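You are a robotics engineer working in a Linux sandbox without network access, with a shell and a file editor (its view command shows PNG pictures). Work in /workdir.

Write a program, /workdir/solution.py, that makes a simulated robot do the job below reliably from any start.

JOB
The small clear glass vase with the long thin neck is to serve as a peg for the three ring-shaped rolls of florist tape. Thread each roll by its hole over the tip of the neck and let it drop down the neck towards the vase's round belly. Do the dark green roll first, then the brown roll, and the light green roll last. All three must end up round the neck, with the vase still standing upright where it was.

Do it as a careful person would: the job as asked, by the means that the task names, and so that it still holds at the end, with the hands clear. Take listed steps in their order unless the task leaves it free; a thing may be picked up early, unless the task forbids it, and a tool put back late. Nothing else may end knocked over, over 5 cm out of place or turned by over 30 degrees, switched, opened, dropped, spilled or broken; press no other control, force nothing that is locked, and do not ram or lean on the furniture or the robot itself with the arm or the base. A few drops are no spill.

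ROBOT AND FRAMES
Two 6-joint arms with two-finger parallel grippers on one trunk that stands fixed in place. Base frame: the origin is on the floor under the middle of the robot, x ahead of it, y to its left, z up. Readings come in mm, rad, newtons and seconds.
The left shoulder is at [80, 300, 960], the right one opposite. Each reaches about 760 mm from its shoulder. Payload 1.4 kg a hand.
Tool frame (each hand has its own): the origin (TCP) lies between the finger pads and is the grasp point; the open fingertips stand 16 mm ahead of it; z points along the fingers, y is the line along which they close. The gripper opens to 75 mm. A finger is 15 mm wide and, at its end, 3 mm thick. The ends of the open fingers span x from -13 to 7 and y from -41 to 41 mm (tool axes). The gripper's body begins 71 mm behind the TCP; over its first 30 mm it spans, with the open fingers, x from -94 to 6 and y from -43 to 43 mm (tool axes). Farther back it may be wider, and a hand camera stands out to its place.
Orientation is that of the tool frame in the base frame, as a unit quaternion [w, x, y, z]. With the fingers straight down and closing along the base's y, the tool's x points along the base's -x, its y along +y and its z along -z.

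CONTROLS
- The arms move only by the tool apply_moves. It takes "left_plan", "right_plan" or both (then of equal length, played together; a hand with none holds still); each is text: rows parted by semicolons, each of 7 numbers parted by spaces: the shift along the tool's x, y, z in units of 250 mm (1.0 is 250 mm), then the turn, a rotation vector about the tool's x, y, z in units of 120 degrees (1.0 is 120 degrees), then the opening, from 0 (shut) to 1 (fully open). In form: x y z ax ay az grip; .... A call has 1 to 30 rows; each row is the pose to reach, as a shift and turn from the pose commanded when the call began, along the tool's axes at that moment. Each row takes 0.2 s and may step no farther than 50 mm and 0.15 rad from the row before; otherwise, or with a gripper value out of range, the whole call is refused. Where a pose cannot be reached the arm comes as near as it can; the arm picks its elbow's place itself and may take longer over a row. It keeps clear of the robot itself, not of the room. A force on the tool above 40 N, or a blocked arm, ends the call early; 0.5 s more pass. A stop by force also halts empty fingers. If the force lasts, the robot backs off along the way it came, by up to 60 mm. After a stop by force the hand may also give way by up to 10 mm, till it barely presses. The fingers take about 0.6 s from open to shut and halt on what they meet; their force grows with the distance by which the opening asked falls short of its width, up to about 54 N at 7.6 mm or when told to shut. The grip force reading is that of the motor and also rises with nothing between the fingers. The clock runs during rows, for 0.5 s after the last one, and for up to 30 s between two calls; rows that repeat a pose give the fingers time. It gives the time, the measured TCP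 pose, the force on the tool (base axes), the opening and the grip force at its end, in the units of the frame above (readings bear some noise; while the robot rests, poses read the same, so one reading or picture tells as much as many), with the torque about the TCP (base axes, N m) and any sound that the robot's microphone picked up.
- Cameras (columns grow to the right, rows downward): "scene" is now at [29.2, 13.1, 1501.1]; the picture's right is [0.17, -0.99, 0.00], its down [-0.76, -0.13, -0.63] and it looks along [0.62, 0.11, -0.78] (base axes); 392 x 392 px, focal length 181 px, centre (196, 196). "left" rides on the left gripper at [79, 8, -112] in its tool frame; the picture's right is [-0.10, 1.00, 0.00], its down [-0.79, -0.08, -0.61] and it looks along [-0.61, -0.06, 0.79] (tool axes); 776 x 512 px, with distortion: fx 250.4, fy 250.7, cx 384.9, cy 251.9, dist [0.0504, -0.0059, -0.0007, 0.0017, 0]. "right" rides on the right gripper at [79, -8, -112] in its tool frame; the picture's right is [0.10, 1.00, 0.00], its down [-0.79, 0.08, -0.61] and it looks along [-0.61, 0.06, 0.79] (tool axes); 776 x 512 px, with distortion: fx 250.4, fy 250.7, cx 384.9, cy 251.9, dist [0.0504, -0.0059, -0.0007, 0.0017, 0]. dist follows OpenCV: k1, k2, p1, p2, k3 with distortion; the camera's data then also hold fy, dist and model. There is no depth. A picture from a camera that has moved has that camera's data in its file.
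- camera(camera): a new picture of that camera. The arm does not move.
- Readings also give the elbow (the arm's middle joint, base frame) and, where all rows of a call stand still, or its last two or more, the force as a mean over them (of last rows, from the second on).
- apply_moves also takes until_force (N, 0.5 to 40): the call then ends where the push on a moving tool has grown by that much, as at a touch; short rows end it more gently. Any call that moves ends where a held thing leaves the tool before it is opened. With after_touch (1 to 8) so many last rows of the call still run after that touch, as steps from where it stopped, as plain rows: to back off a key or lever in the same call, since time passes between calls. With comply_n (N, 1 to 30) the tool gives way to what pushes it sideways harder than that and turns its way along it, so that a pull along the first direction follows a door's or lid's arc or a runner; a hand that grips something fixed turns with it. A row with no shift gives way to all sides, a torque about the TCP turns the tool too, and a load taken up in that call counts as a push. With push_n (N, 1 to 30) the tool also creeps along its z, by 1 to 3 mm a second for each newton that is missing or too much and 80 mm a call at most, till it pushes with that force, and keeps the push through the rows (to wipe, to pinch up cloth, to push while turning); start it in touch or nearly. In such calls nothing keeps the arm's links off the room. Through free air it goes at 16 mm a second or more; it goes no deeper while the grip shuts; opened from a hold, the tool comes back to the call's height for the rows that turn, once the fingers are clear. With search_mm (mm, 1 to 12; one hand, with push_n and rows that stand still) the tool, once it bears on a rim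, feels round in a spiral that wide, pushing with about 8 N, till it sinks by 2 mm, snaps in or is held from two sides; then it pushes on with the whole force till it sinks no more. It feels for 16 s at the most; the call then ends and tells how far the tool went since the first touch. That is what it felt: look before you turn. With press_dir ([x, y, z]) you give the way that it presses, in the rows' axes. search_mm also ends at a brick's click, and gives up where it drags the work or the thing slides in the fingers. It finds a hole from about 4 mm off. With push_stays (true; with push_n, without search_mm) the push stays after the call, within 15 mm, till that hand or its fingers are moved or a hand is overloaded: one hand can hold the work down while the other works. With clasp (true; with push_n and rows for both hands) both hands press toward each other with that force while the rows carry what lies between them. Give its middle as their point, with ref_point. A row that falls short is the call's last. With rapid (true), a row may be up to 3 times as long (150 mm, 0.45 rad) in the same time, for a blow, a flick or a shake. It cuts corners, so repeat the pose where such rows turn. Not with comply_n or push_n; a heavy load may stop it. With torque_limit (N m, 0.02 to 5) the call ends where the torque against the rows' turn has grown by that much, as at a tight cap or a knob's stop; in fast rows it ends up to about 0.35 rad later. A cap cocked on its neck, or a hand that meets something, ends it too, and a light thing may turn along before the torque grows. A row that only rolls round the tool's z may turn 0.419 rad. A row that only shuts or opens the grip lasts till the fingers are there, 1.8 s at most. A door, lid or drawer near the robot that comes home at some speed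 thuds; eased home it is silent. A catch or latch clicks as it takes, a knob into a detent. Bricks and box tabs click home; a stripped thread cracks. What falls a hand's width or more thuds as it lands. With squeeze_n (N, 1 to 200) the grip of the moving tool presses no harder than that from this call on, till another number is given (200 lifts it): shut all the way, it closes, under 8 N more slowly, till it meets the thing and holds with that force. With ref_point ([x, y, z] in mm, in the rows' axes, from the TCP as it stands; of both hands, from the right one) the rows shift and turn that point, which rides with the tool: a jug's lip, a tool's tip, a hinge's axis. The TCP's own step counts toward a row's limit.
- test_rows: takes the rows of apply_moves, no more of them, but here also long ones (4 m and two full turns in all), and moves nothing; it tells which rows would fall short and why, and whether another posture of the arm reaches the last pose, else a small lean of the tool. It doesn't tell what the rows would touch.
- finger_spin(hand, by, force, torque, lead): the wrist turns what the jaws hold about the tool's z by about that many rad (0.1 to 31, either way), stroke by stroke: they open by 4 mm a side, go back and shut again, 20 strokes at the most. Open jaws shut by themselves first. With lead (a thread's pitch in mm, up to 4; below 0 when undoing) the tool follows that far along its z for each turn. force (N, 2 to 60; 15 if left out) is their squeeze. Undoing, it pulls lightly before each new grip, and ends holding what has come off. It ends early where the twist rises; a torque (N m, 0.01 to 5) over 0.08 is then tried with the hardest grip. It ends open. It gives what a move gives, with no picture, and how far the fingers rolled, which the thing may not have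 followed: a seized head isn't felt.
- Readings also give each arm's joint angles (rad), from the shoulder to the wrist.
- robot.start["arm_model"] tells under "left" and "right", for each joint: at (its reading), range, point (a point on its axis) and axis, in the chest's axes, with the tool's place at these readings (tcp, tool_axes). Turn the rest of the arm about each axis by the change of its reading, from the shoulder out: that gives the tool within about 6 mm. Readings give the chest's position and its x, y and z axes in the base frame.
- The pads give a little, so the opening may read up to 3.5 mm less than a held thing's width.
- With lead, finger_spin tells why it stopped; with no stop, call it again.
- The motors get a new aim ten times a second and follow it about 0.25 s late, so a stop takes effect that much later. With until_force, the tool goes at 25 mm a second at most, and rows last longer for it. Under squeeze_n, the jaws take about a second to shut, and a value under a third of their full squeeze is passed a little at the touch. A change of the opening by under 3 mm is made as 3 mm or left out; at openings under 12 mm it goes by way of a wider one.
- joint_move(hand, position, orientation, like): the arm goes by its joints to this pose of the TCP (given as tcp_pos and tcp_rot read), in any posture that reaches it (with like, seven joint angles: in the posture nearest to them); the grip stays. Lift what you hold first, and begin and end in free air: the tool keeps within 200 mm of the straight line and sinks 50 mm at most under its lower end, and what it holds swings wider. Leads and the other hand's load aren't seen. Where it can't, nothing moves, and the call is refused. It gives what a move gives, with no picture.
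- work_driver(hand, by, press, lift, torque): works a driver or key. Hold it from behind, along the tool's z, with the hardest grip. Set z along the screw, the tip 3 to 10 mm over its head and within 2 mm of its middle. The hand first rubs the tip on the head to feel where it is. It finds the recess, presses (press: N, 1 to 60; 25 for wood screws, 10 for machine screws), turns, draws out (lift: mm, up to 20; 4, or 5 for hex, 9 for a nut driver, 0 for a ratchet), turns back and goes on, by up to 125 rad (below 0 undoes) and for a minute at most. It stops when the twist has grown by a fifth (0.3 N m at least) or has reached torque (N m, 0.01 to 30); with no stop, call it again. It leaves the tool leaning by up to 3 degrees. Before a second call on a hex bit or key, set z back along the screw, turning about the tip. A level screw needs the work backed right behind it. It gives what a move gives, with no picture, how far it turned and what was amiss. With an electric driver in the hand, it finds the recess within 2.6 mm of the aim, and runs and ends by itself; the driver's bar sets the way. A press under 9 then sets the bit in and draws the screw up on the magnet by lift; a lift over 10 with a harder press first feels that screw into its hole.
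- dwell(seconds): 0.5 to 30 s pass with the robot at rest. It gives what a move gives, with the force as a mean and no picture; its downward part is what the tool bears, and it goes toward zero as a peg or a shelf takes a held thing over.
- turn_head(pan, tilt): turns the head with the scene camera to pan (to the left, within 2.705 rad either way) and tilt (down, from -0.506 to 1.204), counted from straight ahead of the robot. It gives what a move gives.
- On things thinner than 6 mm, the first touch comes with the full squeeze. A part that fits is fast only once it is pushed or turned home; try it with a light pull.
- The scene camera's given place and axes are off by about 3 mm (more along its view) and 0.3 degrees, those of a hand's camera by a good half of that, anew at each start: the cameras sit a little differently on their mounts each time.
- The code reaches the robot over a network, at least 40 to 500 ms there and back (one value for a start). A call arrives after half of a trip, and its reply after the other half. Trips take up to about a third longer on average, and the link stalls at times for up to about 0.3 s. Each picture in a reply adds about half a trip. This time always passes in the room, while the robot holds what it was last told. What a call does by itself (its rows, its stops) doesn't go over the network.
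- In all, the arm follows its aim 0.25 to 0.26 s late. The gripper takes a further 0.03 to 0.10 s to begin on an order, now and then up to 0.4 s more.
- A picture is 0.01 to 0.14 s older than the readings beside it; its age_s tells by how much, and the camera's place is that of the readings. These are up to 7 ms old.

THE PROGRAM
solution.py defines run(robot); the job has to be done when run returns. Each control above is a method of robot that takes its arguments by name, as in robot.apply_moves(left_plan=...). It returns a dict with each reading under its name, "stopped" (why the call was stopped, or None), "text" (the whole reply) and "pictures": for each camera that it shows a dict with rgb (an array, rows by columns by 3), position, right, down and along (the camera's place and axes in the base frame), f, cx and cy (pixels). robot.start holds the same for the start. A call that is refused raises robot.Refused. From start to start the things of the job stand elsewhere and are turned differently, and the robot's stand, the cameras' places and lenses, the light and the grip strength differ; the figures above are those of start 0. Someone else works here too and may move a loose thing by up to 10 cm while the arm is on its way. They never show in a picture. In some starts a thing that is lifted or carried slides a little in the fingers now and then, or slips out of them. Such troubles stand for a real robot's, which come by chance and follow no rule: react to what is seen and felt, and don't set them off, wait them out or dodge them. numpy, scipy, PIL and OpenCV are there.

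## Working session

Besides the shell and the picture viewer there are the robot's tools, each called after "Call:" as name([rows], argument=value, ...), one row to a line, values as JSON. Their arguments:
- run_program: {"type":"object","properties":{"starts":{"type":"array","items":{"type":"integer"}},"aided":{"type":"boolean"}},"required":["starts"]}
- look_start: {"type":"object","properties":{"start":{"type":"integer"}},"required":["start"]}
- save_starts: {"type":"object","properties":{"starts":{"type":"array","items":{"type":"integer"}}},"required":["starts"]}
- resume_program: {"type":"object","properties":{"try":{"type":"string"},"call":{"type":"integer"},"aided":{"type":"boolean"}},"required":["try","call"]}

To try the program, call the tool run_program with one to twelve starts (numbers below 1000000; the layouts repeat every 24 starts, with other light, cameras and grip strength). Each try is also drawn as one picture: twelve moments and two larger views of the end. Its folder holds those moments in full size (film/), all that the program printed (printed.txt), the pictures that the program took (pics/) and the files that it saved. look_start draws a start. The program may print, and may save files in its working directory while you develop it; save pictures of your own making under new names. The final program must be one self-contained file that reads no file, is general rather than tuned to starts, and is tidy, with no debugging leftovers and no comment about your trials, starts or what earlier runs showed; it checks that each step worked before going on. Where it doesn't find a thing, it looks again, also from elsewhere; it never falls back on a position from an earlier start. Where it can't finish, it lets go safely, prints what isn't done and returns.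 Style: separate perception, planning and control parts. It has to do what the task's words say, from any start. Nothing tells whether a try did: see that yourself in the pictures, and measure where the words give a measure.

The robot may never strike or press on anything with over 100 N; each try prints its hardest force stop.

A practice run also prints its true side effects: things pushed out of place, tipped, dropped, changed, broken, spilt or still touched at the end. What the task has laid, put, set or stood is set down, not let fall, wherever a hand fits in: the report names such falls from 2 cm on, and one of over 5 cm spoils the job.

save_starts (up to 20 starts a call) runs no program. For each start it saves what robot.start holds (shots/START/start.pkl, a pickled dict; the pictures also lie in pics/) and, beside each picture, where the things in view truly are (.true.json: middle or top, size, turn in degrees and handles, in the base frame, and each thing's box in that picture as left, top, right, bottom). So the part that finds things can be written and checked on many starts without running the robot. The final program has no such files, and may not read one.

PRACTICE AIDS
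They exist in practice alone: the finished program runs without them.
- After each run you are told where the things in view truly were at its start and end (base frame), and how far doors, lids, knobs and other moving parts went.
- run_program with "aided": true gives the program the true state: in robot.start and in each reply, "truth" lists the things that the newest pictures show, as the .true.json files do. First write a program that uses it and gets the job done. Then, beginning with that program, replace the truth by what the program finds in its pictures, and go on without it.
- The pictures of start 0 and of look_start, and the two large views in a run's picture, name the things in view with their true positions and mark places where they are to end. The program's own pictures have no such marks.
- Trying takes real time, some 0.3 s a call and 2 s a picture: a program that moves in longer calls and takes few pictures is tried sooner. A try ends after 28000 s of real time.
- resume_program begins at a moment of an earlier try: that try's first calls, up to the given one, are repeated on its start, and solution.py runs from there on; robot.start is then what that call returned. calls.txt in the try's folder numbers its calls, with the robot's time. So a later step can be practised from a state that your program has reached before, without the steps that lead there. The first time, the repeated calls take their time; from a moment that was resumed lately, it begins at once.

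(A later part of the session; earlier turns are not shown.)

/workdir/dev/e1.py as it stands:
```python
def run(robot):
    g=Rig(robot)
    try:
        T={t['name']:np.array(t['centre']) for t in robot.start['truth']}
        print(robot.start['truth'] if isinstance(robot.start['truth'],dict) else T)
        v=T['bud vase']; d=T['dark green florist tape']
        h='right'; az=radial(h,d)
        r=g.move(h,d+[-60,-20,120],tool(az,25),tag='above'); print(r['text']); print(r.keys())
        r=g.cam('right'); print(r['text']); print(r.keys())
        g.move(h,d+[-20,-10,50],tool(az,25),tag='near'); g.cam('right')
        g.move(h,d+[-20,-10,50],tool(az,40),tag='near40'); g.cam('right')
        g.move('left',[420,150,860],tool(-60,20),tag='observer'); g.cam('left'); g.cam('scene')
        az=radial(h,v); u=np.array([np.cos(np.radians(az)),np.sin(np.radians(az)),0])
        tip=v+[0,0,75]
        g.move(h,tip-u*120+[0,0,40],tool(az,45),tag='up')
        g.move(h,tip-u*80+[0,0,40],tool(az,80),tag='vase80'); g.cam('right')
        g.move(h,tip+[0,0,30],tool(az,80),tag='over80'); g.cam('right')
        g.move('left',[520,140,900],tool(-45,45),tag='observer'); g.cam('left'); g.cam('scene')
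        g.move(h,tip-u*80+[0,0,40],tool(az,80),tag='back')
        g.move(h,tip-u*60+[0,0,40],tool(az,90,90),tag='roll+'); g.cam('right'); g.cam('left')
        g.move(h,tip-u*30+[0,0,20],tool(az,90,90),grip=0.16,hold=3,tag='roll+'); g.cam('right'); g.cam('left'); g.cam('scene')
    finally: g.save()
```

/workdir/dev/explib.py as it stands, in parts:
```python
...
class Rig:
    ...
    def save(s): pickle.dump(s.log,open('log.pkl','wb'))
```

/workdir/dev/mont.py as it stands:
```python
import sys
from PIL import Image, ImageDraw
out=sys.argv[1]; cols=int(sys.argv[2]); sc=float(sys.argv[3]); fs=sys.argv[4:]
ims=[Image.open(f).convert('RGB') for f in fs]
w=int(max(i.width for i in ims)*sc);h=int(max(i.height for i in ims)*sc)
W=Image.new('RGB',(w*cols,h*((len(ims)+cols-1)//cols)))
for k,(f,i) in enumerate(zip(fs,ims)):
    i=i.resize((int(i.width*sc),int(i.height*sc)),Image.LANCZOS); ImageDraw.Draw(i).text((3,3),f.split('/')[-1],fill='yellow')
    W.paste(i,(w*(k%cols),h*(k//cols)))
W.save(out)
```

```bash
cd /workdir; cut -c1-140 runs/004_start2/printed.txt | head -42; cd runs/004_start2/pics; ls | grep png | tr '\n' ' '; python3 ../../../dev/mont.py /tmp/a.png 2 1 $(ls *_left.png | tail -2)
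```

```text
park left t 1.5 cmd [ 300.  330. 1000.] err [ 1.1  0.8 -0.1] rot [0.3 0.5 0.1] F [3.3, -0.6, 2.5] w 75.0 stop None [] 0.6s
park right t 3.6 cmd [ 300. -330. 1000.] err [0.3 0.6 0.4] rot [-0.1  0.  -0.5] F [1.6, 0.0, 3.2] w 75.0 stop None [] 0.7s
[]
cal right t 8.0 cmd [400. -60. 980.] err [ -9.2 -30.1   2.1] rot [ 0.8 -1.7 -4. ] F [-6.4, -5.1, -4.5] w 75.0 stop None [] 1.0s
cal right t 10.1 cmd [420. -60. 900.] err [-10.5 -25.   -3.2] rot [ 0.3 -0.7 -3.3] F [5.1, 5.0, 0.6] w 75.0 stop None [] 0.6s
cal right t 12.1 cmd [ 450. -150.  900.] err [-12.1 -27.9  -4.1] rot [ 0.3 -0.9 -4. ] F [2.7, 2.1, -0.7] w 75.0 stop None [] 0.6s
cal right t 14.4 cmd [450.   0. 860.] err [ -2.7 -28.2   8.1] rot [ 0.9 -1.4 -3.3] F [3.0, 1.0, 0.8] w 75.0 stop None [] 0.6s
cal right t 16.3 cmd [450.   0. 920.] err [ -6.1 -30.4  -6. ] rot [ 0.  -0.8 -3.3] F [0.6, -0.7, -2.5] w 75.0 stop None [] 0.5s
cal right t 18.5 cmd [460. -60. 840.] err [ -7.7 -26.2   4.9] rot [ 0.5 -1.4 -3.5] F [1.5, 0.7, 3.3] w 75.0 stop None [] 0.6s
cal right t 20.6 cmd [ 420. -120.  850.] err [ -9.7 -24.5  -0.7] rot [ 0.7 -1.4 -3.5] F [3.2, 2.8, -0.6] w 75.0 stop None [] 0.5s
cal right t 23.1 cmd [ 400.  -60. 1000.] err [-12.7 -29.3  -0.5] rot [ 0.7 -1.  -3.2] F [-6.6, -5.0, -5.0] w 75.0 stop None [] 0.6s
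park right t 26.2 cmd [ 300. -330. 1000.] err [-24.4 -20.6  -5.4] rot [-0.  -1.2 -3.6] F [4.1, 0.7, 3.1] w 75.0 stop None [] 0.8s
cal left t 28.6 cmd [400.  60. 980.] err [-11.6  29.8   3.3] rot [-0.5 -1.6  3.6] F [-6.0, 4.6, -3.1] w 75.0 stop None [] 0.8s
cal left t 30.7 cmd [420.  60. 900.] err [-8.7 26.1 -2.7] rot [-0.2 -0.3  3.5] F [5.4, -2.4, 0.9] w 75.0 stop None [] 0.5s
cal left t 32.7 cmd [450. 150. 900.] err [-14.2  29.1  -2.8] rot [ 0.  -0.9  4.1] F [3.8, -0.4, 0.4] w 75.0 stop None [] 0.5s
cal left t 35.1 cmd [450.   0. 860.] err [-7.1 31.   4.3] rot [-0.6 -1.   3.1] F [0.4, -0.7, 1.3] w 75.0 stop None [] 0.7s
cal left t 37.1 cmd [450.   0. 920.] err [-8.4 31.9 -4.5] rot [-0.1 -0.5  2.8] F [-2.1, 0.8, -3.3] w 75.0 stop None [] 0.5s
cal left t 39.1 cmd [460.  60. 840.] err [-6.3 28.5  5.5] rot [-0.5 -1.4  3.6] F [0.1, -1.2, 2.6] w 75.0 stop None [] 0.5s
cal left t 41.1 cmd [420. 120. 850.] err [-10.7  26.7   0.3] rot [-0.3 -1.4  3.9] F [4.3, -2.0, -1.3] w 75.0 stop None [] 0.6s
cal left t 43.6 cmd [ 400.   60. 1000.] err [-10.9  27.7   1.3] rot [-0.7 -1.3  3.2] F [-8.4, 5.2, -4.9] w 75.0 stop None [] 0.8s
park left t 46.6 cmd [ 300.  330. 1000.] err [-24.7  23.6  -2.9] rot [ 0.  -1.2  3.7] F [-0.2, 0.2, -0.5] w 75.0 stop None [] 1.0s
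st right t 49.3 cmd [ 600. -150.  980.] err [-20.7 -41.1   3.5] rot [ 0.6 -0.5 -4. ] F [-6.9, -1.7, -0.3] w 75.0 stop None [] 1.1s
st[0, 0, -2] right t 50.4 cmd [ 600. -150.  978.] err [-19.9 -40.8   2.9] rot [ 0.6 -0.4 -4. ] F [-3.1, -0.8, -0.3] w 75.0 stop None [] 0.4s
st[0, 0, -2] right t 51.5 cmd [ 600. -150.  976.] err [-18.6 -40.5   5.5] rot [ 0.8 -0.8 -3.9] F [-2.7, -1.0, 1.0] w 75.0 stop None [] 0.4s
st[0, 0, -2] right t 52.6 cmd [ 600. -150.  974.] err [-17.6 -40.8   6.7] rot [ 0.7 -0.9 -3.8] F [2.5, 1.4, 1.9] w 75.0 stop None [] 0.4s
st[0, 0, -2] right t 53.7 cmd [ 600. -150.  972.] err [-16.2 -40.2   8.5] rot [ 0.9 -1.2 -3.8] F [0.4, -1.4, 2.0] w 75.0 stop None [] 0.5s
st[0, 0, -2] right t 54.8 cmd [ 600. -150.  970.] err [-15.7 -40.    8.9] rot [ 0.9 -1.2 -3.8] F [0.0, -0.7, 1.7] w 75.0 stop None [] 0.4s
st[0, 0, -2] right t 55.9 cmd [ 600. -150.  968.] err [-16.4 -40.1   8.9] rot [ 0.9 -1.2 -3.8] F [-1.9, -0.1, 1.9] w 75.0 stop None [] 0.4s
st[0, 0, 2] right t 56.9 cmd [ 600. -150.  970.] err [-16.4 -40.    6.9] rot [ 0.9 -1.2 -3.8] F [-1.4, -1.3, 0.7] w 75.0 stop None [] 0.4s
st[0, 0, 2] right t 58.1 cmd [ 600. -150.  972.] err [-16.5 -39.8   5.1] rot [ 0.9 -1.2 -3.8] F [-1.9, -1.1, -1.8] w 75.0 stop None [] 0.4s
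st[0, 0, 2] right t 59.2 cmd [ 600. -150.  974.] err [-16.7 -40.1   2.8] rot [ 0.7 -1.  -3.9] F [1.9, -0.2, -2.1] w 75.0 stop None [] 0.5s
st[0, 0, 2] right t 60.3 cmd [ 600. -150.  976.] err [-16.5 -39.9   1.5] rot [ 0.8 -0.9 -3.9] F [-3.1, -2.0, -1.1] w 75.0 stop None [] 0.4s
st[0, 0, 2] right t 61.5 cmd [ 600. -150.  978.] err [-17.1 -39.9  -1.2] rot [ 0.7 -0.7 -3.8] F [-2.1, -0.7, -1.7] w 75.0 stop None [] 0.4s
st[0, 0, 2] right t 62.5 cmd [ 600. -150.  980.] err [-17.1 -39.9  -2.1] rot [ 0.7 -0.5 -3.8] F [-1.5, -0.8, -2.1] w 75.0 stop None [] 0.4s
st[0, 0, 2] right t 63.6 cmd [ 600. -150.  982.] err [-16.9 -39.9  -3.4] rot [ 0.7 -0.5 -3.8] F [-3.1, -1.0, -2.8] w 75.0 stop None [] 0.4s
st[0, 0, 2] right t 64.7 cmd [ 600. -150.  984.] err [-17.1 -40.3  -5.4] rot [ 0.6 -0.3 -3.8] F [-1.2, 0.1, -2.7] w 75.0 stop None [] 0.5s
st[0, 2, 0] right t 65.8 cmd [ 600. -148.  984.] err [-16.9 -40.5  -4.2] rot [ 0.6 -0.4 -3.9] F [-1.2, -0.7, -2.9] w 75.0 stop None [] 0.4s
st[0, 2, 0] right t 66.9 cmd [ 600. -146.  984.] err [-16.5 -41.2  -2.8] rot [ 0.5 -0.6 -3.8] F [-1.3, -1.0, -1.1] w 75.0 stop None [] 0.4s
st[0, 2, 0] right t 68.0 cmd [ 600. -144.  984.] err [-16.1 -40.7  -1.2] rot [ 0.5 -0.7 -3.7] F [4.7, 0.7, 0.3] w 75.0 stop None [] 0.4s
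st[0, 2, 0] right t 69.2 cmd [ 600. -142.  984.] err [-16.3 -40.8  -1.1] rot [ 0.4 -0.7 -3.6] F [0.4, -1.1, -0.6] w 75.0 stop None [] 0.4s
st[0, -2, 0] right t 70.2 cmd [ 600. -144.  984.] err [-16.4 -39.6  -1. ] rot [ 0.3 -0.7 -3.7] F [0.4, 0.2, -0.3] w 75.0 stop None [] 0.5s
st[0, -2, 0] right t 71.3 cmd [ 600. -146.  984.] err [-15.9 -38.9  -1. ] rot [ 0.4 -0.7 -3.8] F [1.0, 0.4, 0.2] w 75.0 stop None [] 0.4s
000_left.png 000_right.png 000_scene.png 005_scene.png 007_right.png 009_right.png 012_right.png 014_right.png 017_right.png 019_right.png 021_right.png 024_right.png 028_left.png 030_left.png 032_left.png 035_left.png 037_left.png 039_left.png 042_left.png 044_left.png 093_left.png 095_left.png 
```

View /tmp/a.png

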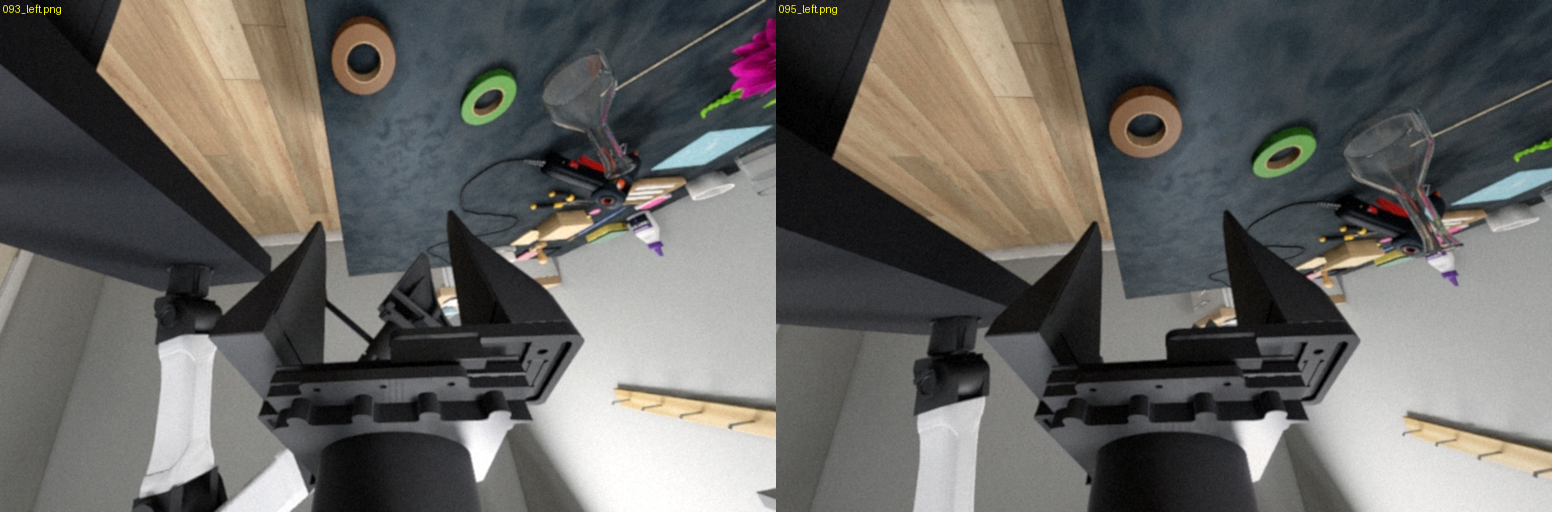

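```bash
cd /workdir; python3 - <<'E'
import pickle
L=pickle.load(open('runs/004_start2/log.pkl','rb'))
for i in [2,3,4]: print(L[i][0],L[i][1]['text'][:900]);print('--')
import numpy as np
np.set_printoptions(precision=2,suppress=True,linewidth=200)
from scipy.spatial.transform import Rotation as Rot
for s in range(0,32,3):
    st=pickle.load(open(f'shots/{s}/start.pkl','rb'))
    for h in ['left','right']:
        q=st[h+'_tcp_rot'];R=Rot.from_quat([*q[1:],q[0]]).as_matrix();p=st['pictures'][h]
        print(s,h,R.T@(p['position']-st[h+'_tcp_pos']),R.T@p['along'],R.T@p['right'],p['f'],p['cx'],p['cy'],p['dist'][:2],p['rgb'].shape,st['pictures']['scene']['f'],st['pictures']['scene']['position'],st['chest position'])
E
```

```text
head clock: 5.0
left_tcp_pos: [301.0, 331.0, 999.9]
left_tcp_rot: [0.083, -0.001, 0.997, 0.003]
left_wrist_force: [2.1, -1.1, 1.0]
left_moment: [0.06, 0.05, 0.01]
left_grip_width: 75.0
left_grasp_force: 0.1
left_joint angles: [-0.115, -0.094, 0.0, 1.82, 1.25, 1.559, -0.112]
left_elbow: [55.0, 299.2, 1223.0]
right_tcp_pos: [300.3, -329.4, 1000.3]
right_tcp_rot: [0.087, 0.004, 0.996, -0.001]
right_wrist_force: [0.9, 0.7, 1.8]
right_moment: [-0.02, 0.06, -0.05]
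right_grip_width: 75.0
right_grasp_force: 0.0
right_joint angles: [-0.115, -0.105, 0.0, 1.829, 1.244, 1.555, -0.106]
right_elbow: [53.0, -298.9, 1223.0]
chest position: [0.1, -0.1, 960.2]
chest axes: [[1.0, 0.0, 0.0], [0.0, 1.0, 0.0], [0.0, 0.0, 1.0]]
head pan, tilt: [0.0, 0.899]
--
scene taken
--
cal clock: 8.0
left_tcp_pos: [300.9, 331.1, 999.8]
left_tcp_rot: [0.082, -0.001, 0.997, 0.002]
left_wrist_force: [1.1, -0.3, 0.7]
left_moment: [0.07, 0.03, 0.05]
left_grip_width: 75.0
left_grasp_force: 0.0
left_joint angles: [-0.117, -0.094, 0.0, 1.82, 1.25, 1.559, -0.113]
left_elbow: [55.0, 299.2, 1223.0]
right_tcp_pos: [390.8, -90.1, 982.1]
right_tcp_rot: [0.016, -0.269, 0.963, 0.002]
right_wrist_force: [-6.4, -5.1, -4.5]
right_moment: [-0.01, -0.03, 0.0]
right_grip_width: 75.0
right_grasp_force: 0.0
right_joint angles: [0.565, 0.661, 0.0, 0.929, 1.52, 1.576, 0.021]
right_elbow: [214.1, -201.9, 1168.0]
right hand out of reach, approached as far as the arm can: row 8 (row 8: joint 4 at its end (1 is at the shoulder); short by 29.0 mm and 0.07 rad)
right joints allow a turn about the tool's z of: [2.094, -2.094]
chest position: [0.1, -0.1, 960.2]
chest axes: [[1.0, 0.0001, 0.0], [-0.0001, 1.
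--
0 left [  78.38    7.97 -112.47] [-0.61 -0.06  0.79] [-0.1  1.   0. ] 250.4 384.9 251.9 [ 0.05 -0.01] (512, 776, 3) 181.3 [  29.2   13.1 1501.1] [0.1, -0.1, 960.1]
0 right [  79.24   -7.09 -112.51] [-0.61  0.06  0.79] [0.1 1.  0. ] 250.4 384.9 251.9 [ 0.05 -0.01] (512, 776, 3) 181.3 [  29.2   13.1 1501.1] [0.1, -0.1, 960.1]
3 left [  79.5     8.17 -112.35] [-0.61 -0.06  0.79] [-0.1  1.  -0. ] 250.4 384.9 251.9 [ 0.05 -0.01] (512, 776, 3) 158.7 [  32.6   -4.7 1504.7] [-0.0, 0.1, 960.0]
3 right [  79.24   -7.67 -112.35] [-0.61  0.06  0.79] [ 0.1  1.  -0. ] 250.4 384.9 251.9 [ 0.05 -0.01] (512, 776, 3) 158.7 [  32.6   -4.7 1504.7] [-0.0, 0.1, 960.0]
6 left [  79.13    7.04 -112.2 ] [-0.61 -0.06  0.79] [-0.1  1.  -0. ] 250.4 384.9 251.9 [ 0.05 -0.01] (512, 776, 3) 172.6 [  26.1   -1.9 1495.6] [-0.0, 0.1, 959.8]
6 right [  78.51   -7.63 -112.35] [-0.61  0.06  0.79] [ 0.1  1.  -0. ] 250.4 384.9 251.9 [ 0.05 -0.01] (512, 776, 3) 172.6 [  26.1   -1.9 1495.6] [-0.0, 0.1, 959.8]
9 left [  78.44    8.52 -112.52] [-0.61 -0.06  0.79] [-0.1  1.   0. ] 250.4 384.9 251.9 [ 0.05 -0.01] (512, 776, 3) 167.5 [  32.4   -6.7 1504.6] [0.1, 0.1, 960.1]
9 right [  79.2    -7.57 -112.56] [-0.61  0.06  0.79] [0.1 1.  0. ] 250.4 384.9 251.9 [ 0.05 -0.01] (512, 776, 3) 167.5 [  32.4   -6.7 1504.6] [0.1, 0.1, 960.1]
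12 left [  78.1     7.8  -112.37] [-0.61 -0.06  0.79] [-0.1  1.   0. ] 250.4 384.9 251.9 [ 0.05 -0.01] (512, 776, 3) 180.0 [  25.5    7.3 1495.3] [0.1, 0.1, 960.1]
12 right [  79.14   -7.49 -112.35] [-0.61  0.06  0.79] [0.1 1.  0. ] 250.4 384.9 251.9 [ 0.05 -0.01] (512, 776, 3) 180.0 [  25.5    7.3 1495.3] [0.1, 0.1, 960.1]
15 left [  78.27    8.15 -112.28] [-0.61 -0.06  0.79] [-0.1  1.   0. ] 250.4 384.9 251.9 [ 0.05 -0.01] (512, 776, 3) 165.8 [  19.3  -13.  1489.4] [0.1, -0.1, 960.0]
15 right [  79.     -7.6  -112.44] [-0.61  0.06  0.79] [ 0.1  1.  -0. ] 250.4 384.9 251.9 [ 0.05 -0.01] (512, 776, 3) 165.8 [  19.3  -13.  1489.4] [0.1, -0.1, 960.0]
18 left [  78.21    7.94 -112.36] [-0.61 -0.06  0.79] [-0.09  1.    0.  ] 250.4 384.9 251.9 [ 0.05 -0.01] (512, 776, 3) 150.1 [  20.2  -27.5 1495. ] [-0.1, -0.2, 960.2]
18 right [  79.2    -7.44 -112.17] [-0.61  0.06  0.79] [ 0.1  1.  -0. ] 250.4 384.9 251.9 [ 0.05 -0.01] (512, 776, 3) 150.1 [  20.2  -27.5 1495. ] [-0.1, -0.2, 960.2]
21 left [  79.24    8.48 -112.44] [-0.61 -0.06  0.79] [-0.1  1.   0. ] 250.4 384.9 251.9 [ 0.05 -0.01] (512, 776, 3) 170.5 [  18.    10.5 1487.8] [0.1, -0.0, 960.1]
21 right [  79.08   -7.72 -112.06] [-0.61  0.06  0.79] [0.1 1.  0. ] 250.4 384.9 251.9 [ 0.05 -0.01] (512, 776, 3) 170.5 [  18.    10.5 1487.8] [0.1, -0.0, 960.1]
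24 left [  78.17    7.83 -112.67] [-0.61 -0.06  0.79] [-0.1  1.  -0. ] 250.4 384.9 251.9 [ 0.05 -0.01] (512, 776, 3) 197.3 [  26.5  -22.8 1500.7] [-0.0, 0.1, 960.1]
24 right [  78.77   -7.55 -112.28] [-0.61  0.06  0.79] [ 0.1  1.  -0. ] 250.4 384.9 251.9 [ 0.05 -0.01] (512, 776, 3) 197.3 [  26.5  -22.8 1500.7] [-0.0, 0.1, 960.1]
27 left [  79.78    7.34 -112.3 ] [-0.61 -0.06  0.79] [-0.1  1.  -0. ] 250.4 384.9 251.9 [ 0.05 -0.01] (512, 776, 3) 183.2 [  21.   -18.9 1492.8] [-0.1, -0.0, 959.8]
27 right [  79.11   -8.02 -112.2 ] [-0.61  0.06  0.79] [ 0.1  1.  -0. ] 250.4 384.9 251.9 [ 0.05 -0.01] (512, 776, 3) 183.2 [  21.   -18.9 1492.8] [-0.1, -0.0, 959.8]
30 left [  79.15    8.23 -112.34] [-0.61 -0.06  0.79] [-0.1  1.  -0. ] 250.4 384.9 251.9 [ 0.05 -0.01] (512, 776, 3) 181.7 [  20.2    8.5 1489.7] [-0.0, -0.0, 960.0]
30 right [  79.41   -7.73 -112.35] [-0.61  0.06  0.79] [ 0.1  1.  -0. ] 250.4 384.9 251.9 [ 0.05 -0.01] (512, 776, 3) 181.7 [  20.2    8.5 1489.7] [-0.0, -0.0, 960.0]
```

```bash
cd /workdir; python3 - <<'E'
import pickle
import numpy as np
np.set_printoptions(precision=3,suppress=True,linewidth=200)
from scipy.spatial.transform import Rotation as Rot
from PIL import Image
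for s in [0,1,2,4,5,7,8]:
    st=pickle.load(open(f'shots/{s}/start.pkl','rb'))
    for h in ['left']:
        q=st[h+'_tcp_rot'];R=Rot.from_quat([*q[1:],q[0]]).as_matrix();p=st['pictures'][h]
        print(s,h,R.T@(p['position']-st[h+'_tcp_pos']),R.T@p['along'],R.T@p['right'],p['f'],p['cx'],p['cy'],p['dist'][:2],p['rgb'].shape)
W=Image.new('RGB',(1600,1020))
for s in range(12):
    im=Image.open(f'shots/{s}/pics/000_left.png').crop((180,172,630,512)).point(lambda v:int(255*(v/255)**.6))
    W.paste(im.resize((400,302)),(400*(s%4),320*(s//4)))
W.save('/tmp/a.png')
E
cat runs/004_start2/pics/093_left.json
```

```text
0 left [  78.381    7.967 -112.467] [-0.608 -0.06   0.791] [-0.098  0.995  0.   ] 250.4 384.9 251.9 [ 0.05  -0.006] (512, 776, 3)
1 left [  78.979    7.032 -112.289] [-0.611 -0.059  0.79 ] [-0.096  0.995  0.001] 250.4 384.9 251.9 [ 0.05  -0.006] (512, 776, 3)
2 left [  78.751    8.274 -112.468] [-0.609 -0.061  0.791] [-0.098  0.995  0.001] 250.4 384.9 251.9 [ 0.05  -0.006] (512, 776, 3)
4 left [  79.06     8.207 -112.46 ] [-0.608 -0.058  0.792] [-0.096  0.995 -0.001] 250.4 384.9 251.9 [ 0.05  -0.006] (512, 776, 3)
5 left [  78.556    7.29  -112.006] [-0.61  -0.062  0.79 ] [-0.097  0.995  0.003] 250.4 384.9 251.9 [ 0.05  -0.006] (512, 776, 3)
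7 left [  78.073    7.295 -112.456] [-0.61  -0.059  0.791] [-0.097  0.995 -0.001] 250.4 384.9 251.9 [ 0.05  -0.006] (512, 776, 3)
8 left [  78.681    7.186 -112.349] [-0.61  -0.061  0.79 ] [-0.097  0.995  0.002] 250.4 384.9 251.9 [ 0.05  -0.006] (512, 776, 3)
{"position": [365.1, 211.4, 1058.0], "right": [0.9853, 0.1567, 0.0681], "down": [-0.004, -0.3771, 0.9262], "along": [0.1709, -0.9128, -0.3709], "f": 250.4, "cx": 384.9, "cy": 251.9, "fy": 250.7, "dist": [0.0504, -0.0059, -0.0007, 0.0017, 0], "model": "radial", "age_s": 0.027}
```

View /tmp/a.png

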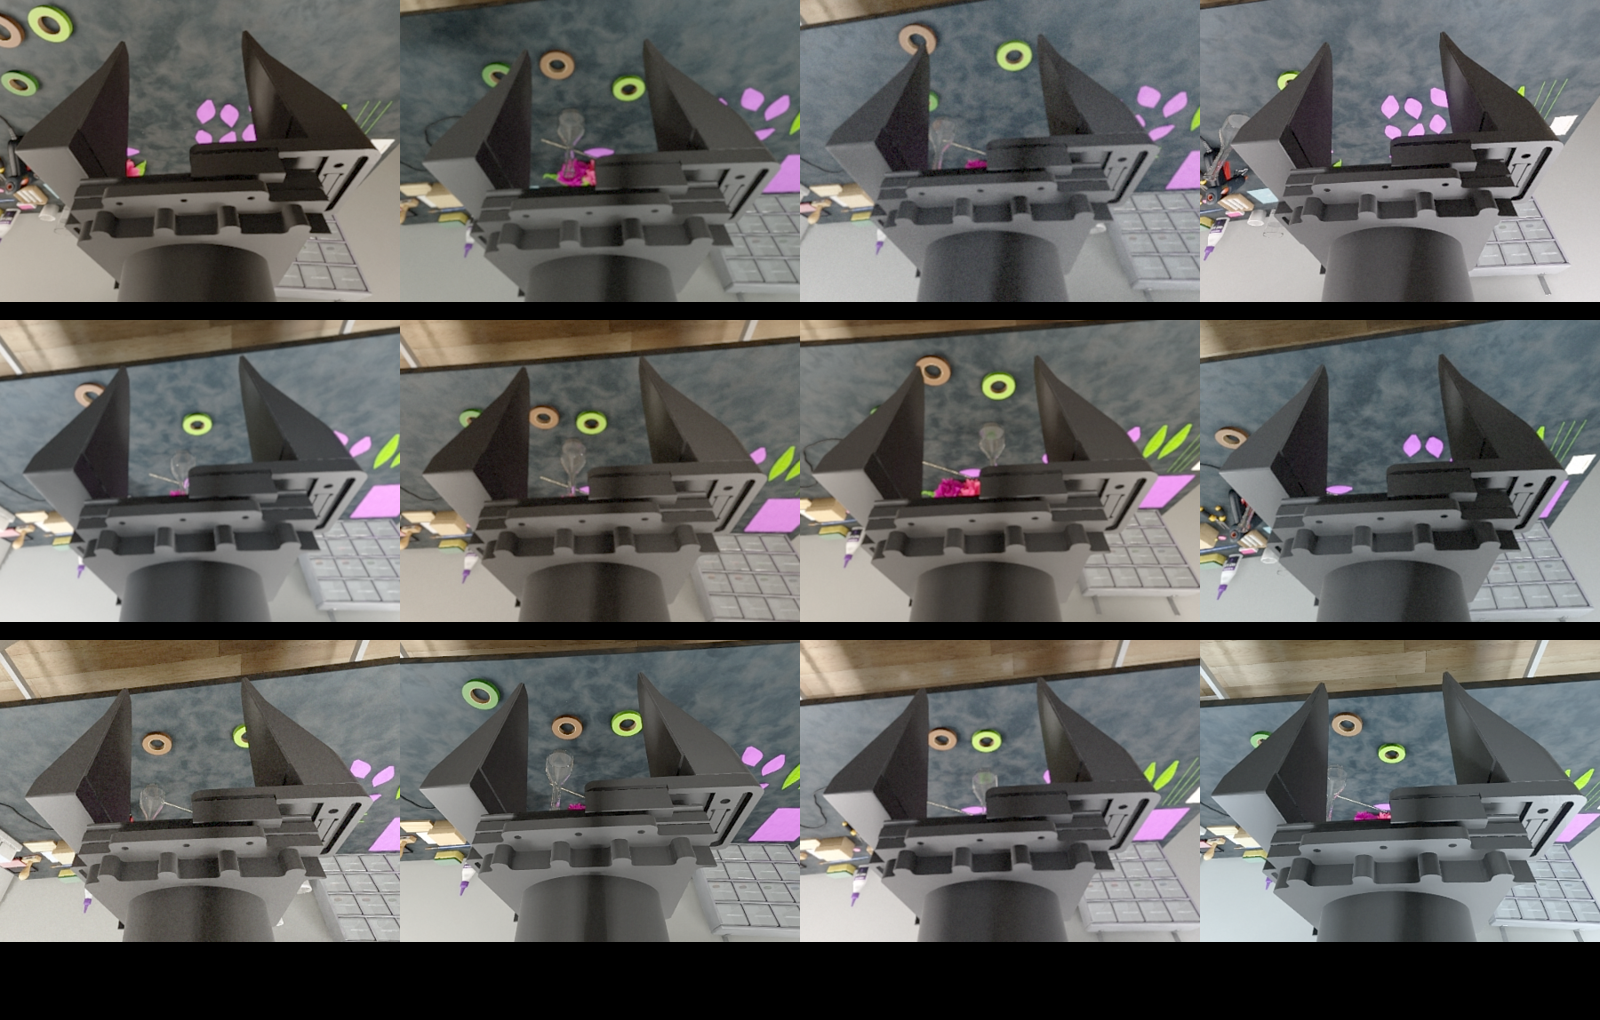

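```bash
cd /workdir; cat > dev/crop.py <<'E'
import sys
from PIL import Image, ImageDraw
# out cols cell  file,cx,cy,half ...
out=sys.argv[1]; cols=int(sys.argv[2]); cell=int(sys.argv[3]); items=sys.argv[4:]
W=Image.new('RGB',(cell*cols,cell*((len(items)+cols-1)//cols)))
for k,it in enumerate(items):
    f,cx,cy,h=it.split(','); cx,cy,h=int(cx),int(cy),int(h)
    im=Image.open(f).convert('RGB').crop((cx-h,cy-h,cx+h,cy+h)).resize((cell,cell),Image.BICUBIC)
    ImageDraw.Draw(im).text((3,3),it.split('/')[-1],fill='yellow'); W.paste(im,(cell*(k%cols),cell*(k//cols)))
W.save(out)
E
P=runs/003_start0/pics; python3 dev/crop.py /tmp/a.png 3 500 $P/004_right.png,392,202,60 $P/006_right.png,392,202,60 $P/004_right.png,660,70,125 $P/015_right.png,400,190,100 $P/022_right.png,215,160,150 $P/018_left.png,395,220,70
```

```text
(no output)
```

View /tmp/a.png

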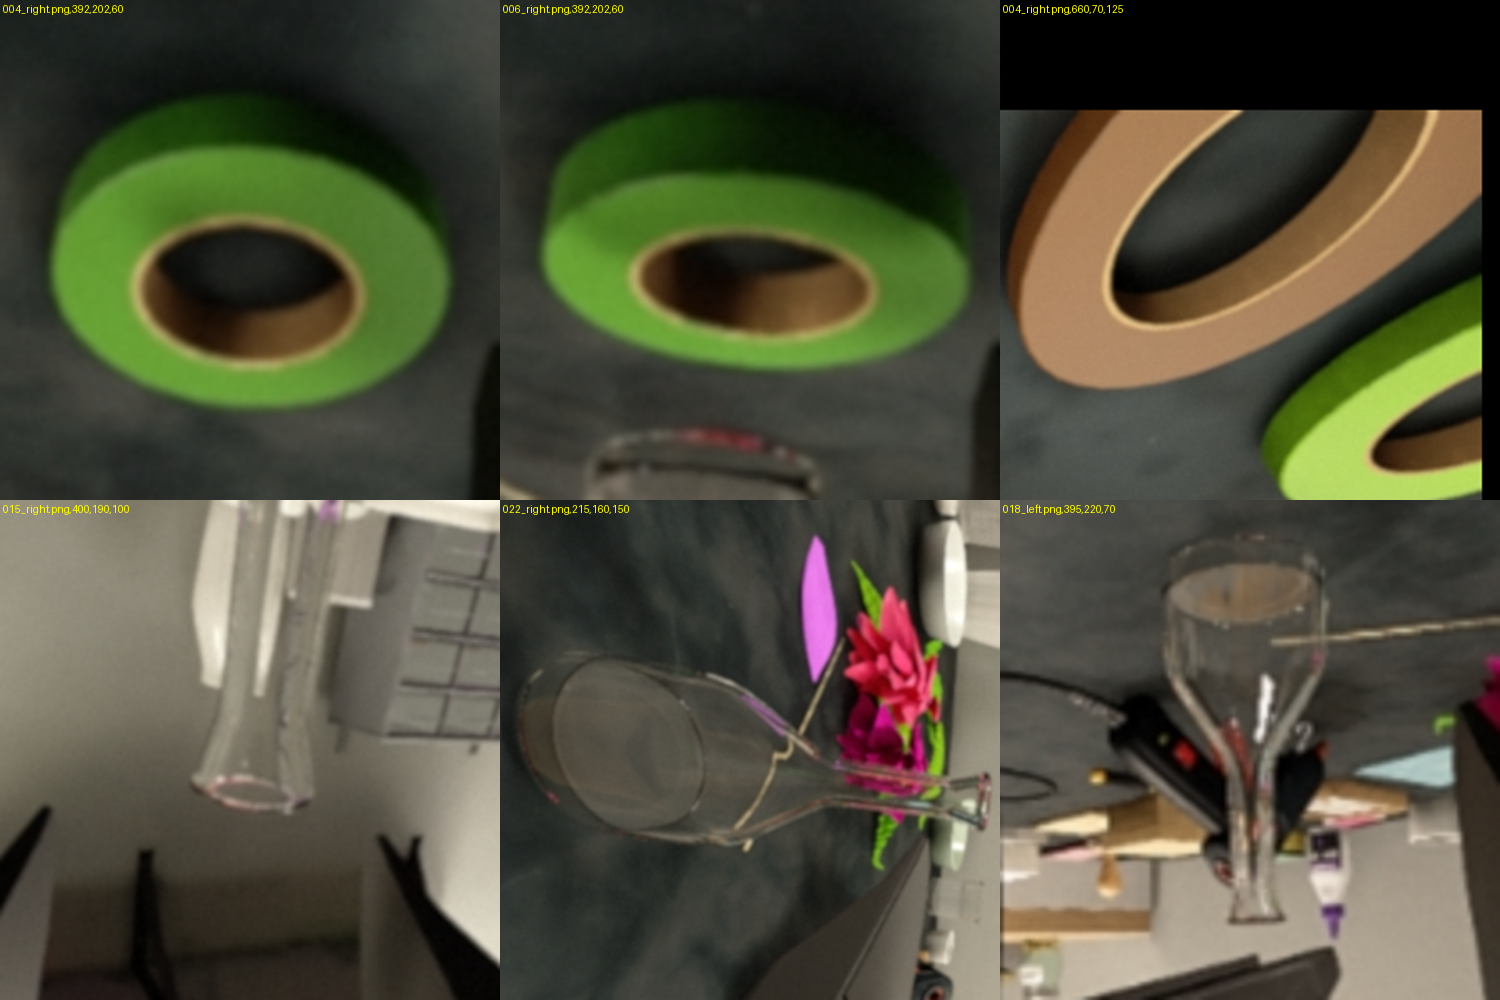

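```bash
cd /workdir/dev; cat > vis0.py <<'E'
import numpy as np, cv2, pickle, copy
from scipy.spatial.transform import Rotation as Rot
from scipy.optimize import least_squares
np.set_printoptions(precision=1, suppress=True, linewidth=200)
def q2m(q): return Rot.from_quat([q[1],q[2],q[3],q[0]]).as_matrix()
def rv(w): return Rot.from_rotvec(w).as_matrix()
def unit(v): v=np.asarray(v,float); return v/np.linalg.norm(v,axis=-1,keepdims=True)
class View:
    def __init__(s,p):
        s.rgb=p['rgb']; s.pos=np.array(p['position'],float)
        s.R=Rot.from_matrix(np.array([p['right'],p['down'],p['along']]).T).as_matrix()
        s.f=np.array([p['f'],p.get('fy',p['f'])]); s.c=np.array([p['cx'],p['cy']])-0.5
        s.dist=np.array(p.get('dist',np.zeros(5)),float); s.img=s.rgb.astype(np.float32)
    def moved(s,x):
        o=copy.copy(s); o.pos=s.pos+x[:3]; o.R=rv(x[3:6]/100)@s.R; return o
    def project(s,P):
        Q=(P-s.pos)@s.R; z=np.maximum(Q[...,2],1e-3); x=Q[...,0]/z; y=Q[...,1]/z
        k1,k2,p1,p2,k3=s.dist; r=np.minimum(x*x+y*y,4.5); g=1+r*(k1+r*(k2+r*k3))
        return np.stack([x*g+2*p1*x*y+p2*(r+2*x*x),y*g+p1*(r+2*y*y)+2*p2*x*y],-1)*s.f+s.c
    def rays(s,px):
        K=np.array([[s.f[0],0,s.c[0]],[0,s.f[1],s.c[1]],[0,0,1]])
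        u=cv2.undistortPoints(np.array(px,float).reshape(-1,1,2),K,s.dist).reshape(-1,2)
        return unit(np.c_[u,np.ones(len(u))]@s.R.T)
def sample(img,px):
    sh=px.shape[:-1]; p=px.reshape(-1,sh[-1],2).astype(np.float32)
    o=cv2.remap(img,p,None,cv2.INTER_LINEAR,borderMode=cv2.BORDER_REPLICATE)
    return o.reshape(sh+img.shape[2:])
def basis(n):
    a=unit(np.cross(n,[0.1,1,0])); return a,np.cross(n,a)
ANG=np.linspace(0,2*np.pi,72,endpoint=False)
def circle(c,n,r):
    a,b=basis(n); d=np.cos(ANG)[:,None]*a+np.sin(ANG)[:,None]*b
    return c+r*d,d
def ring_pts(c,n,hole=18.2):
    t,d=circle(c+6*n,n,34); b,_=circle(c-6*n,n,34); h,_=circle(c+6*n,n,hole)
    return np.r_[t,b,h],np.r_[d,d,d]
def ring_vis(c,n,eye):
    P,d=ring_pts(c,n); m=np.ones(len(P),bool); m[72:144]=(unit(eye-P[72:144])*d[72:144]).sum(1)>0.1; return m
def edges(view,px,nrm,reach):
    s=np.arange(-reach-1,reach+1.01,0.5)
    prof=sample(view.img,px[:,None]+s[None,:,None]*nrm[:,None])
    g=np.linalg.norm(prof[:,4:]-prof[:,:-4],axis=2); s=s[2:-2]
    k=np.argmax(g*np.exp(-0.5*(s/reach)**2),1); i=np.arange(len(k))
    for _ in range(2):
        k=np.clip(k,1,len(s)-2); k=k-1+np.argmax(np.stack([g[i,k-1],g[i,k],g[i,k+1]],1),1)
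    ok=(k>0)&(k<len(s)-1); k=np.clip(k,1,len(s)-2)
    a,b,c=g[i,k-1],g[i,k],g[i,k+1]
    off=s[k]+0.5*np.clip(0.5*(a-c)/np.minimum(a-2*b+c,-1e-6),-1,1)
    H,W=view.img.shape[:2]; ok&=(px[:,0]>3)&(px[:,0]<W-4)&(px[:,1]>3)&(px[:,1]<H-4)
    return off,ok*np.clip(b/25,0,1)
def body_mask(view,px,hand):
    x,y=px[:,0],px[:,1]
    return (y>205)&(((x<330)&(x>320-(y-205)*1.2))|((x>440)&(x<465+(y-205)*1.2))|(y>325))
def ring_obs(view,c,n,reach,hand=True):
    P,d=ring_pts(c,n); px=view.project(P); t=view.project(P+np.cross(n,d)*0.1)-px
    nrm=unit(t[:,::-1]*[1,-1]); off,w=edges(view,px,nrm,reach)
    w=w*ring_vis(c,n,view.pos)*(((P-view.pos)@view.R[:,2])>20)
    if hand: w=w*~body_mask(view,px,hand)
    return px+off[:,None]*nrm,nrm,w
UP=np.array([0,0,1.])
def chroma(img,name):
    R,G,B=img[...,0],img[...,1],img[...,2]
    return (R-0.5*G-0.5*B)*1.6 if name=='florist tape' else G-0.3*R-0.7*B
def coarse(view,rings,span=9):
    ch={k:cv2.GaussianBlur(chroma(view.img,k),(0,0),2) for k in rings}
    rng=np.random.default_rng(0); best=np.zeros(6); sd=np.array([8,8,10,4,4,3.])
    pts={k:(circle(c+6*UP,UP,27)[0][::4],np.r_[circle(c,UP,48)[0][::4],circle(c+6*UP,UP,6)[0][::12]]) for k,c in rings.items()}
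    def score(x):
        v=view.moved(x); s=0
        for k,(a,b) in pts.items():
            pa,pb=v.project(a),v.project(b); H,W=ch[k].shape
            ins=((pa>0)&(pa<[W,H])).all(1)
            s+=(np.minimum(sample(ch[k],pa[None])[0],50)*ins).mean()-np.clip(sample(ch[k],pb[None])[0],0,50).mean()*ins.mean()
        return s-0.3*((x/[8,8,10,4,4,3])**2).sum()
    X=rng.normal(size=(600,6))*sd
    for it in range(7):
        S=np.array([score(x) for x in X]); el=X[np.argsort(-S)[:20]]
        X=np.r_[el[:3],el[rng.integers(0,20,150)]+rng.normal(size=(150,6))*(el.std(0)*0.7+0.1)]
    return el[0]
def pnp(view,rings,hand=True):
    x=coarse(view,rings) if hand else np.zeros(6)
    for reach in [6,4,4,3,2,2] if hand else [2,1.5,1.5]:
        v=view.moved(x); obs=[(c,*ring_obs(v,c,UP,reach,hand)) for c in rings.values()]
        def res(x):
            v=view.moved(x)
            return np.concatenate([w*((v.project(ring_pts(c,UP)[0])-q)*n).sum(1) for c,q,n,w in obs]+[x/[30,30,30,10,10,10]])
        r=least_squares(res,x,loss='cauchy',f_scale=0.25*reach); x=r.x
    w=np.concatenate([o[3] for o in obs]); e=r.fun[:-6][w>0.5]
    sd=np.sqrt(np.diag(np.linalg.inv(r.jac.T@r.jac)))
    return x,np.median(abs(e)) if len(e) else 9,len(e),sd
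def draw_ring(im,view,c,n,col=(255,0,255),sc=1):
    P,_=ring_pts(c,n); px=view.project(P)[ring_vis(c,n,view.pos)]
    for p in px: cv2.circle(im,tuple(int(v) for v in np.clip((p+0.5)*sc,-9999,9999)),1,col,-1)
E
cat > a1.py <<'E'
from vis0 import *
import sys
out=[]
for run in sys.argv[1:]:
    L=pickle.load(open(f'../runs/{run}/log.pkl','rb')); T={}
    for tag,r,cmd in L:
        for t in r.get('truth',[]):
            if 'tape' in t['name']: T[t['name']]=np.array(t['centre'])
    for tag,r,cmd in L:
        if 'left_tcp_pos' in r: last=r
        for h,p in r.get('pictures',{}).items():
            if h=='scene': continue
            v=View(p); x,e,n,sd=pnp(v,T)
            tcp=np.array(last[h+'_tcp_pos']); R=q2m(last[h+'_tcp_rot']); dR=rv(x[3:]/100)
            dt=v.pos+x[:3]+dR@(tcp-v.pos)-tcp
            print(run,h,tcp,'dcam',x[:3],'dtcp',dt,'rot(tool)',np.degrees(R.T@x[3:]/100),'res %.2f n %d sd'%(e,n),sd[[2,3]],np.round(last[h+'_joint angles'],2).tolist())
E
python3 a1.py 004_start2 004_start12
```

```text
004_start2 right [390.8 -90.1 982.1] dcam [ 1.8 -4.1 -2.6] dtcp [ 1.4  0.  -0.9] rot(tool) [-2.4 -0.9  0.7] res 0.11 n 319 sd [3.3 1.2] [0.56, 0.66, 0.0, 0.93, 1.52, 1.58, 0.02]
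004_start2 right [409.5 -85.  896.8] dcam [ 1.  -1.7 -1.8] dtcp [-0.1  2.  -0. ] rot(tool) [-2.1 -0.7  0.3] res 0.20 n 412 sd [0.9 0.2] [0.55, 0.4, 0.0, 1.67, 0.71, 1.58, 0.02]
004_start2 right [ 437.9 -177.9  895.9] dcam [ 1.4 -1.4 -2.7] dtcp [1.2 2.2 0.7] rot(tool) [-1.8 -1.6  0.4] res 0.15 n 416 sd [0.8 0.2] [0.3, 0.36, 0.0, 1.74, 0.7, 1.45, -0.33]
004_start2 right [447.3 -28.2 868.1] dcam [ 2.8 -3.5  0.3] dtcp [ 1.4 -0.9  1.8] rot(tool) [-1.8 -0.6  0.4] res 0.28 n 510 sd [0.5 0.1] [0.61, 0.46, 0.0, 1.8, 0.24, 1.58, 0.01]
004_start2 right [443.9 -30.4 914. ] dcam [ 3.4 -3.4  0.2] dtcp [ 2.  -0.5  0.5] rot(tool) [-1.9 -0.   0.4] res 0.21 n 457 sd [0.7 0.1] [0.64, 0.4, 0.0, 1.68, 0.45, 1.7, 0.18]
004_start2 right [452.3 -86.2 844.9] dcam [ 1.1 -2.4  1.1] dtcp [-0.4  0.6  3. ] rot(tool) [-1.9 -0.7  0.2] res 0.21 n 486 sd [0.3 0.1] [0.51, 0.36, 0.0, 2.17, -0.2, 1.59, 0.02]
004_start2 right [ 410.3 -144.5  849.3] dcam [ 1.7 -0.8 -0.3] dtcp [0.3 2.  3.1] rot(tool) [-1.6 -1.4  0.1] res 0.15 n 339 sd [1.  0.4] [0.36, 0.22, 0.0, 2.22, 0.1, 1.35, -0.33]
004_start2 right [387.3 -89.3 999.5] dcam [ 1.2 -2.1 -2. ] dtcp [ 0.6  1.3 -0. ] rot(tool) [-2.1 -0.8  0.6] res 0.14 n 416 sd [1.5 0.3] [0.57, 0.36, 0.0, 1.3, 1.19, 1.58, 0.01]
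004_start2 left [388.4  89.8 983.3] dcam [3.5 5.7 1.2] dtcp [ 0.9 -1.4  3.1] rot(tool) [ 0.5 -1.3  4.6] res 0.21 n 470 sd [0.7 0.5] [0.57, 0.65, 0.0, 0.94, 1.52, 1.58, 0.02]
004_start2 left [411.3  86.1 897.3] dcam [1.7 5.  2.1] dtcp [-1.6 -1.8  4.2] rot(tool) [ 0.4 -1.2  4.9] res 0.26 n 478 sd [0.4 0.2] [0.55, 0.41, 0.0, 1.66, 0.72, 1.58, 0.02]
004_start2 left [435.8 179.1 897.2] dcam [3.4 5.6 2.1] dtcp [ 0.3 -0.1  4.5] rot(tool) [-0.2 -1.4  4.9] res 0.20 n 502 sd [0.5 0.2] [0.3, 0.35, 0.0, 1.74, 0.7, 1.46, -0.33]
004_start2 left [442.9  31.  864.3] dcam [2.6 5.1 1.1] dtcp [-1.2 -0.8  3.5] rot(tool) [ 0.1 -1.3  4.9] res 0.38 n 292 sd [1.2 0.7] [0.61, 0.46, 0.0, 1.82, 0.24, 1.58, 0.01]
004_start2 left [441.6  31.9 915.5] dcam [0.1 8.2 6. ] dtcp [-3.6  1.3  6.9] rot(tool) [ 0.6 -0.6  4.8] res 0.30 n 230 sd [2.5 1.4] [0.64, 0.39, 0.0, 1.69, 0.45, 1.69, 0.17]
004_start2 left [453.7  88.5 845.5] dcam [0.8 6.4 3.4] dtcp [-3.  -0.2  5.6] rot(tool) [ 0.3 -1.2  5. ] res 0.36 n 359 sd [0.3 0.1] [0.5, 0.36, 0.0, 2.17, -0.19, 1.59, 0.01]
004_start2 left [409.3 146.7 850.3] dcam [4.1 4.7 3.4] dtcp [-0.6 -0.5  5.5] rot(tool) [-0.2 -1.3  5.3] res 0.28 n 488 sd [0.3 0.2] [0.36, 0.21, 0.0, 2.22, 0.11, 1.36, -0.32]
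004_start2 left [ 389.1   87.7 1001.3] dcam [2.8 5.8 2. ] dtcp [-0.3 -1.   4.2] rot(tool) [ 0.4 -1.3  4.7] res 0.18 n 461 sd [0.7 0.4] [0.57, 0.38, 0.0, 1.28, 1.2, 1.58, 0.01]
004_start2 left [ 388.7   88.3 1001.4] dcam [ 7.5 -2.2  6.2] dtcp [ 2.1 -3.1  6.2] rot(tool) [-0.9 -0.3  5.2] res 0.15 n 337 sd [2.9 1. ] [0.49, 0.22, 0.0, 1.52, 1.01, 1.19, -0.77]
004_start2 left [391.6  86.1 904.7] dcam [ 9.4 -4.2  7.7] dtcp [ 5.2 -5.6  9.3] rot(tool) [ 0.1 -0.9  3. ] res 0.41 n 253 sd [3.1 1.1] [0.49, 0.27, 0.0, 1.85, 0.63, 1.2, -0.77]
004_start12 right [389.4 -89.9 984.3] dcam [3.3 3.  1.7] dtcp [ 3.4 -2.7 -0.6] rot(tool) [2.1 1.5 0.6] res 0.18 n 483 sd [1.9 0.4] [0.57, 0.65, 0.0, 0.94, 1.52, 1.58, 0.02]
004_start12 right [410.4 -88.8 899.8] dcam [1.4 2.4 0.1] dtcp [ 1.3 -2.2 -3.5] rot(tool) [1.9 1.8 0.2] res 0.16 n 487 sd [1.1 0.2] [0.55, 0.39, 0.0, 1.67, 0.71, 1.58, 0.02]
004_start12 right [ 435.4 -180.5  897. ] dcam [0.8 3.2 0.9] dtcp [ 0.2 -0.8 -3.4] rot(tool) [1.1 2.2 0.5] res 0.18 n 311 sd [1.7 0.3] [0.3, 0.35, 0.0, 1.75, 0.7, 1.46, -0.33]
004_start12 right [445.8 -31.6 867.7] dcam [2.  0.3 0. ] dtcp [ 2.9 -3.6 -4.6] rot(tool) [1.6 2.  0.3] res 0.19 n 495 sd [0.6 0.1] [0.61, 0.45, 0.0, 1.82, 0.24, 1.58, 0.01]
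004_start12 right [444.4 -32.8 913.6] dcam [ 2.8  0.3 -1.1] dtcp [ 3.3 -4.1 -5.1] rot(tool) [2.  1.7 0.2] res 0.14 n 473 sd [0.8 0.2] [0.64, 0.4, 0.0, 1.68, 0.45, 1.7, 0.18]
004_start12 right [455.4 -89.9 845.2] dcam [ 1.4  1.4 -0. ] dtcp [ 2.2 -1.7 -5. ] rot(tool) [1.4 2.1 0.2] res 0.25 n 357 sd [0.8 0.2] [0.49, 0.36, 0.0, 2.17, -0.2, 1.59, 0.01]
004_start12 right [ 409.4 -146.9  848.3] dcam [-0.4  2.5  0.7] dtcp [ 0.4 -1.  -4.5] rot(tool) [1.  2.3 0.7] res 0.25 n 513 sd [1.  0.2] [0.36, 0.22, 0.0, 2.22, 0.11, 1.36, -0.32]
004_start12 right [ 387.6  -89.4 1002.6] dcam [2.4 2.3 1.6] dtcp [ 2.5 -2.8 -1.8] rot(tool) [1.9 1.8 0.5] res 0.19 n 490 sd [2.  0.3] [0.57, 0.36, 0.0, 1.3, 1.19, 1.58, 0.02]
004_start12 left [389.9  90.9 983.9] dcam [ 1.2 -4.  10.5] dtcp [-0.3 -2.   8.8] rot(tool) [ 0.2  1.2 -0.9] res 0.09 n 214 sd [7.7 1.1] [0.56, 0.66, 0.0, 0.92, 1.53, 1.58, 0.02]
004_start12 left [410.3  84.9 899.8] dcam [-0.2  3.9  1.5] dtcp [-1.9  2.2  0.9] rot(tool) [0.8 0.3 0.5] res 0.13 n 271 sd [2.4 0.6] [0.55, 0.4, 0.0, 1.66, 0.72, 1.58, 0.02]
004_start12 left [439.2 180.4 899.1] dcam [-0.1  1.8  1.5] dtcp [-0.9  0.8  1.5] rot(tool) [0.6 0.  0.1] res 0.11 n 225 sd [3.9 1.1] [0.29, 0.35, 0.0, 1.74, 0.7, 1.46, -0.33]
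004_start12 left [443.5  32.6 864.3] dcam [-0.9  4.8  2.4] dtcp [-2.1  4.   1.1] rot(tool) [0.5 0.6 0.3] res 0.17 n 410 sd [0.9 0.2] [0.61, 0.46, 0.0, 1.82, 0.24, 1.59, 0.01]
004_start12 left [443.8  32.7 916.2] dcam [-0.6  4.3  1.7] dtcp [-1.6  3.5  0.2] rot(tool) [0.4 0.7 0.2] res 0.13 n 520 sd [1.  0.2] [0.64, 0.4, 0.0, 1.68, 0.46, 1.69, 0.18]
004_start12 left [454.2  88.4 846.1] dcam [-2.4  3.8  3. ] dtcp [-3.4  2.5  1.8] rot(tool) [0.5 0.5 0.4] res 0.17 n 523 sd [0.8 0.1] [0.5, 0.36, 0.0, 2.16, -0.19, 1.59, 0.01]
004_start12 left [409.4 146.4 849.3] dcam [-3.5  1.6  2.3] dtcp [-4.   1.1  2.2] rot(tool) [0.3 0.  0.2] res 0.14 n 312 sd [1.5 0.2] [0.36, 0.21, 0.0, 2.22, 0.11, 1.35, -0.33]
004_start12 left [ 389.2   89.6 1003.8] dcam [-0.6  1.4  1.8] dtcp [-1.4  1.   1.4] rot(tool) [ 0.4  0.3 -0.1] res 0.10 n 402 sd [2.2 0.4] [0.57, 0.37, 0.0, 1.28, 1.2, 1.58, 0.01]
004_start12 left [ 388.    91.1 1001.5] dcam [-2.   1.7  4.4] dtcp [-1.8  1.9  4. ] rot(tool) [ 0.   0.2 -0.2] res 0.10 n 431 sd [1.6 0.3] [0.49, 0.21, 0.0, 1.53, 1.01, 1.2, -0.77]
004_start12 left [393.8  87.  907.4] dcam [-0.7  3.1  2.4] dtcp [-1.   3.   2.5] rot(tool) [ 0.1 -0.   0. ] res 0.17 n 449 sd [1.1 0.2] [0.49, 0.26, 0.0, 1.84, 0.63, 1.2, -0.77]
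```

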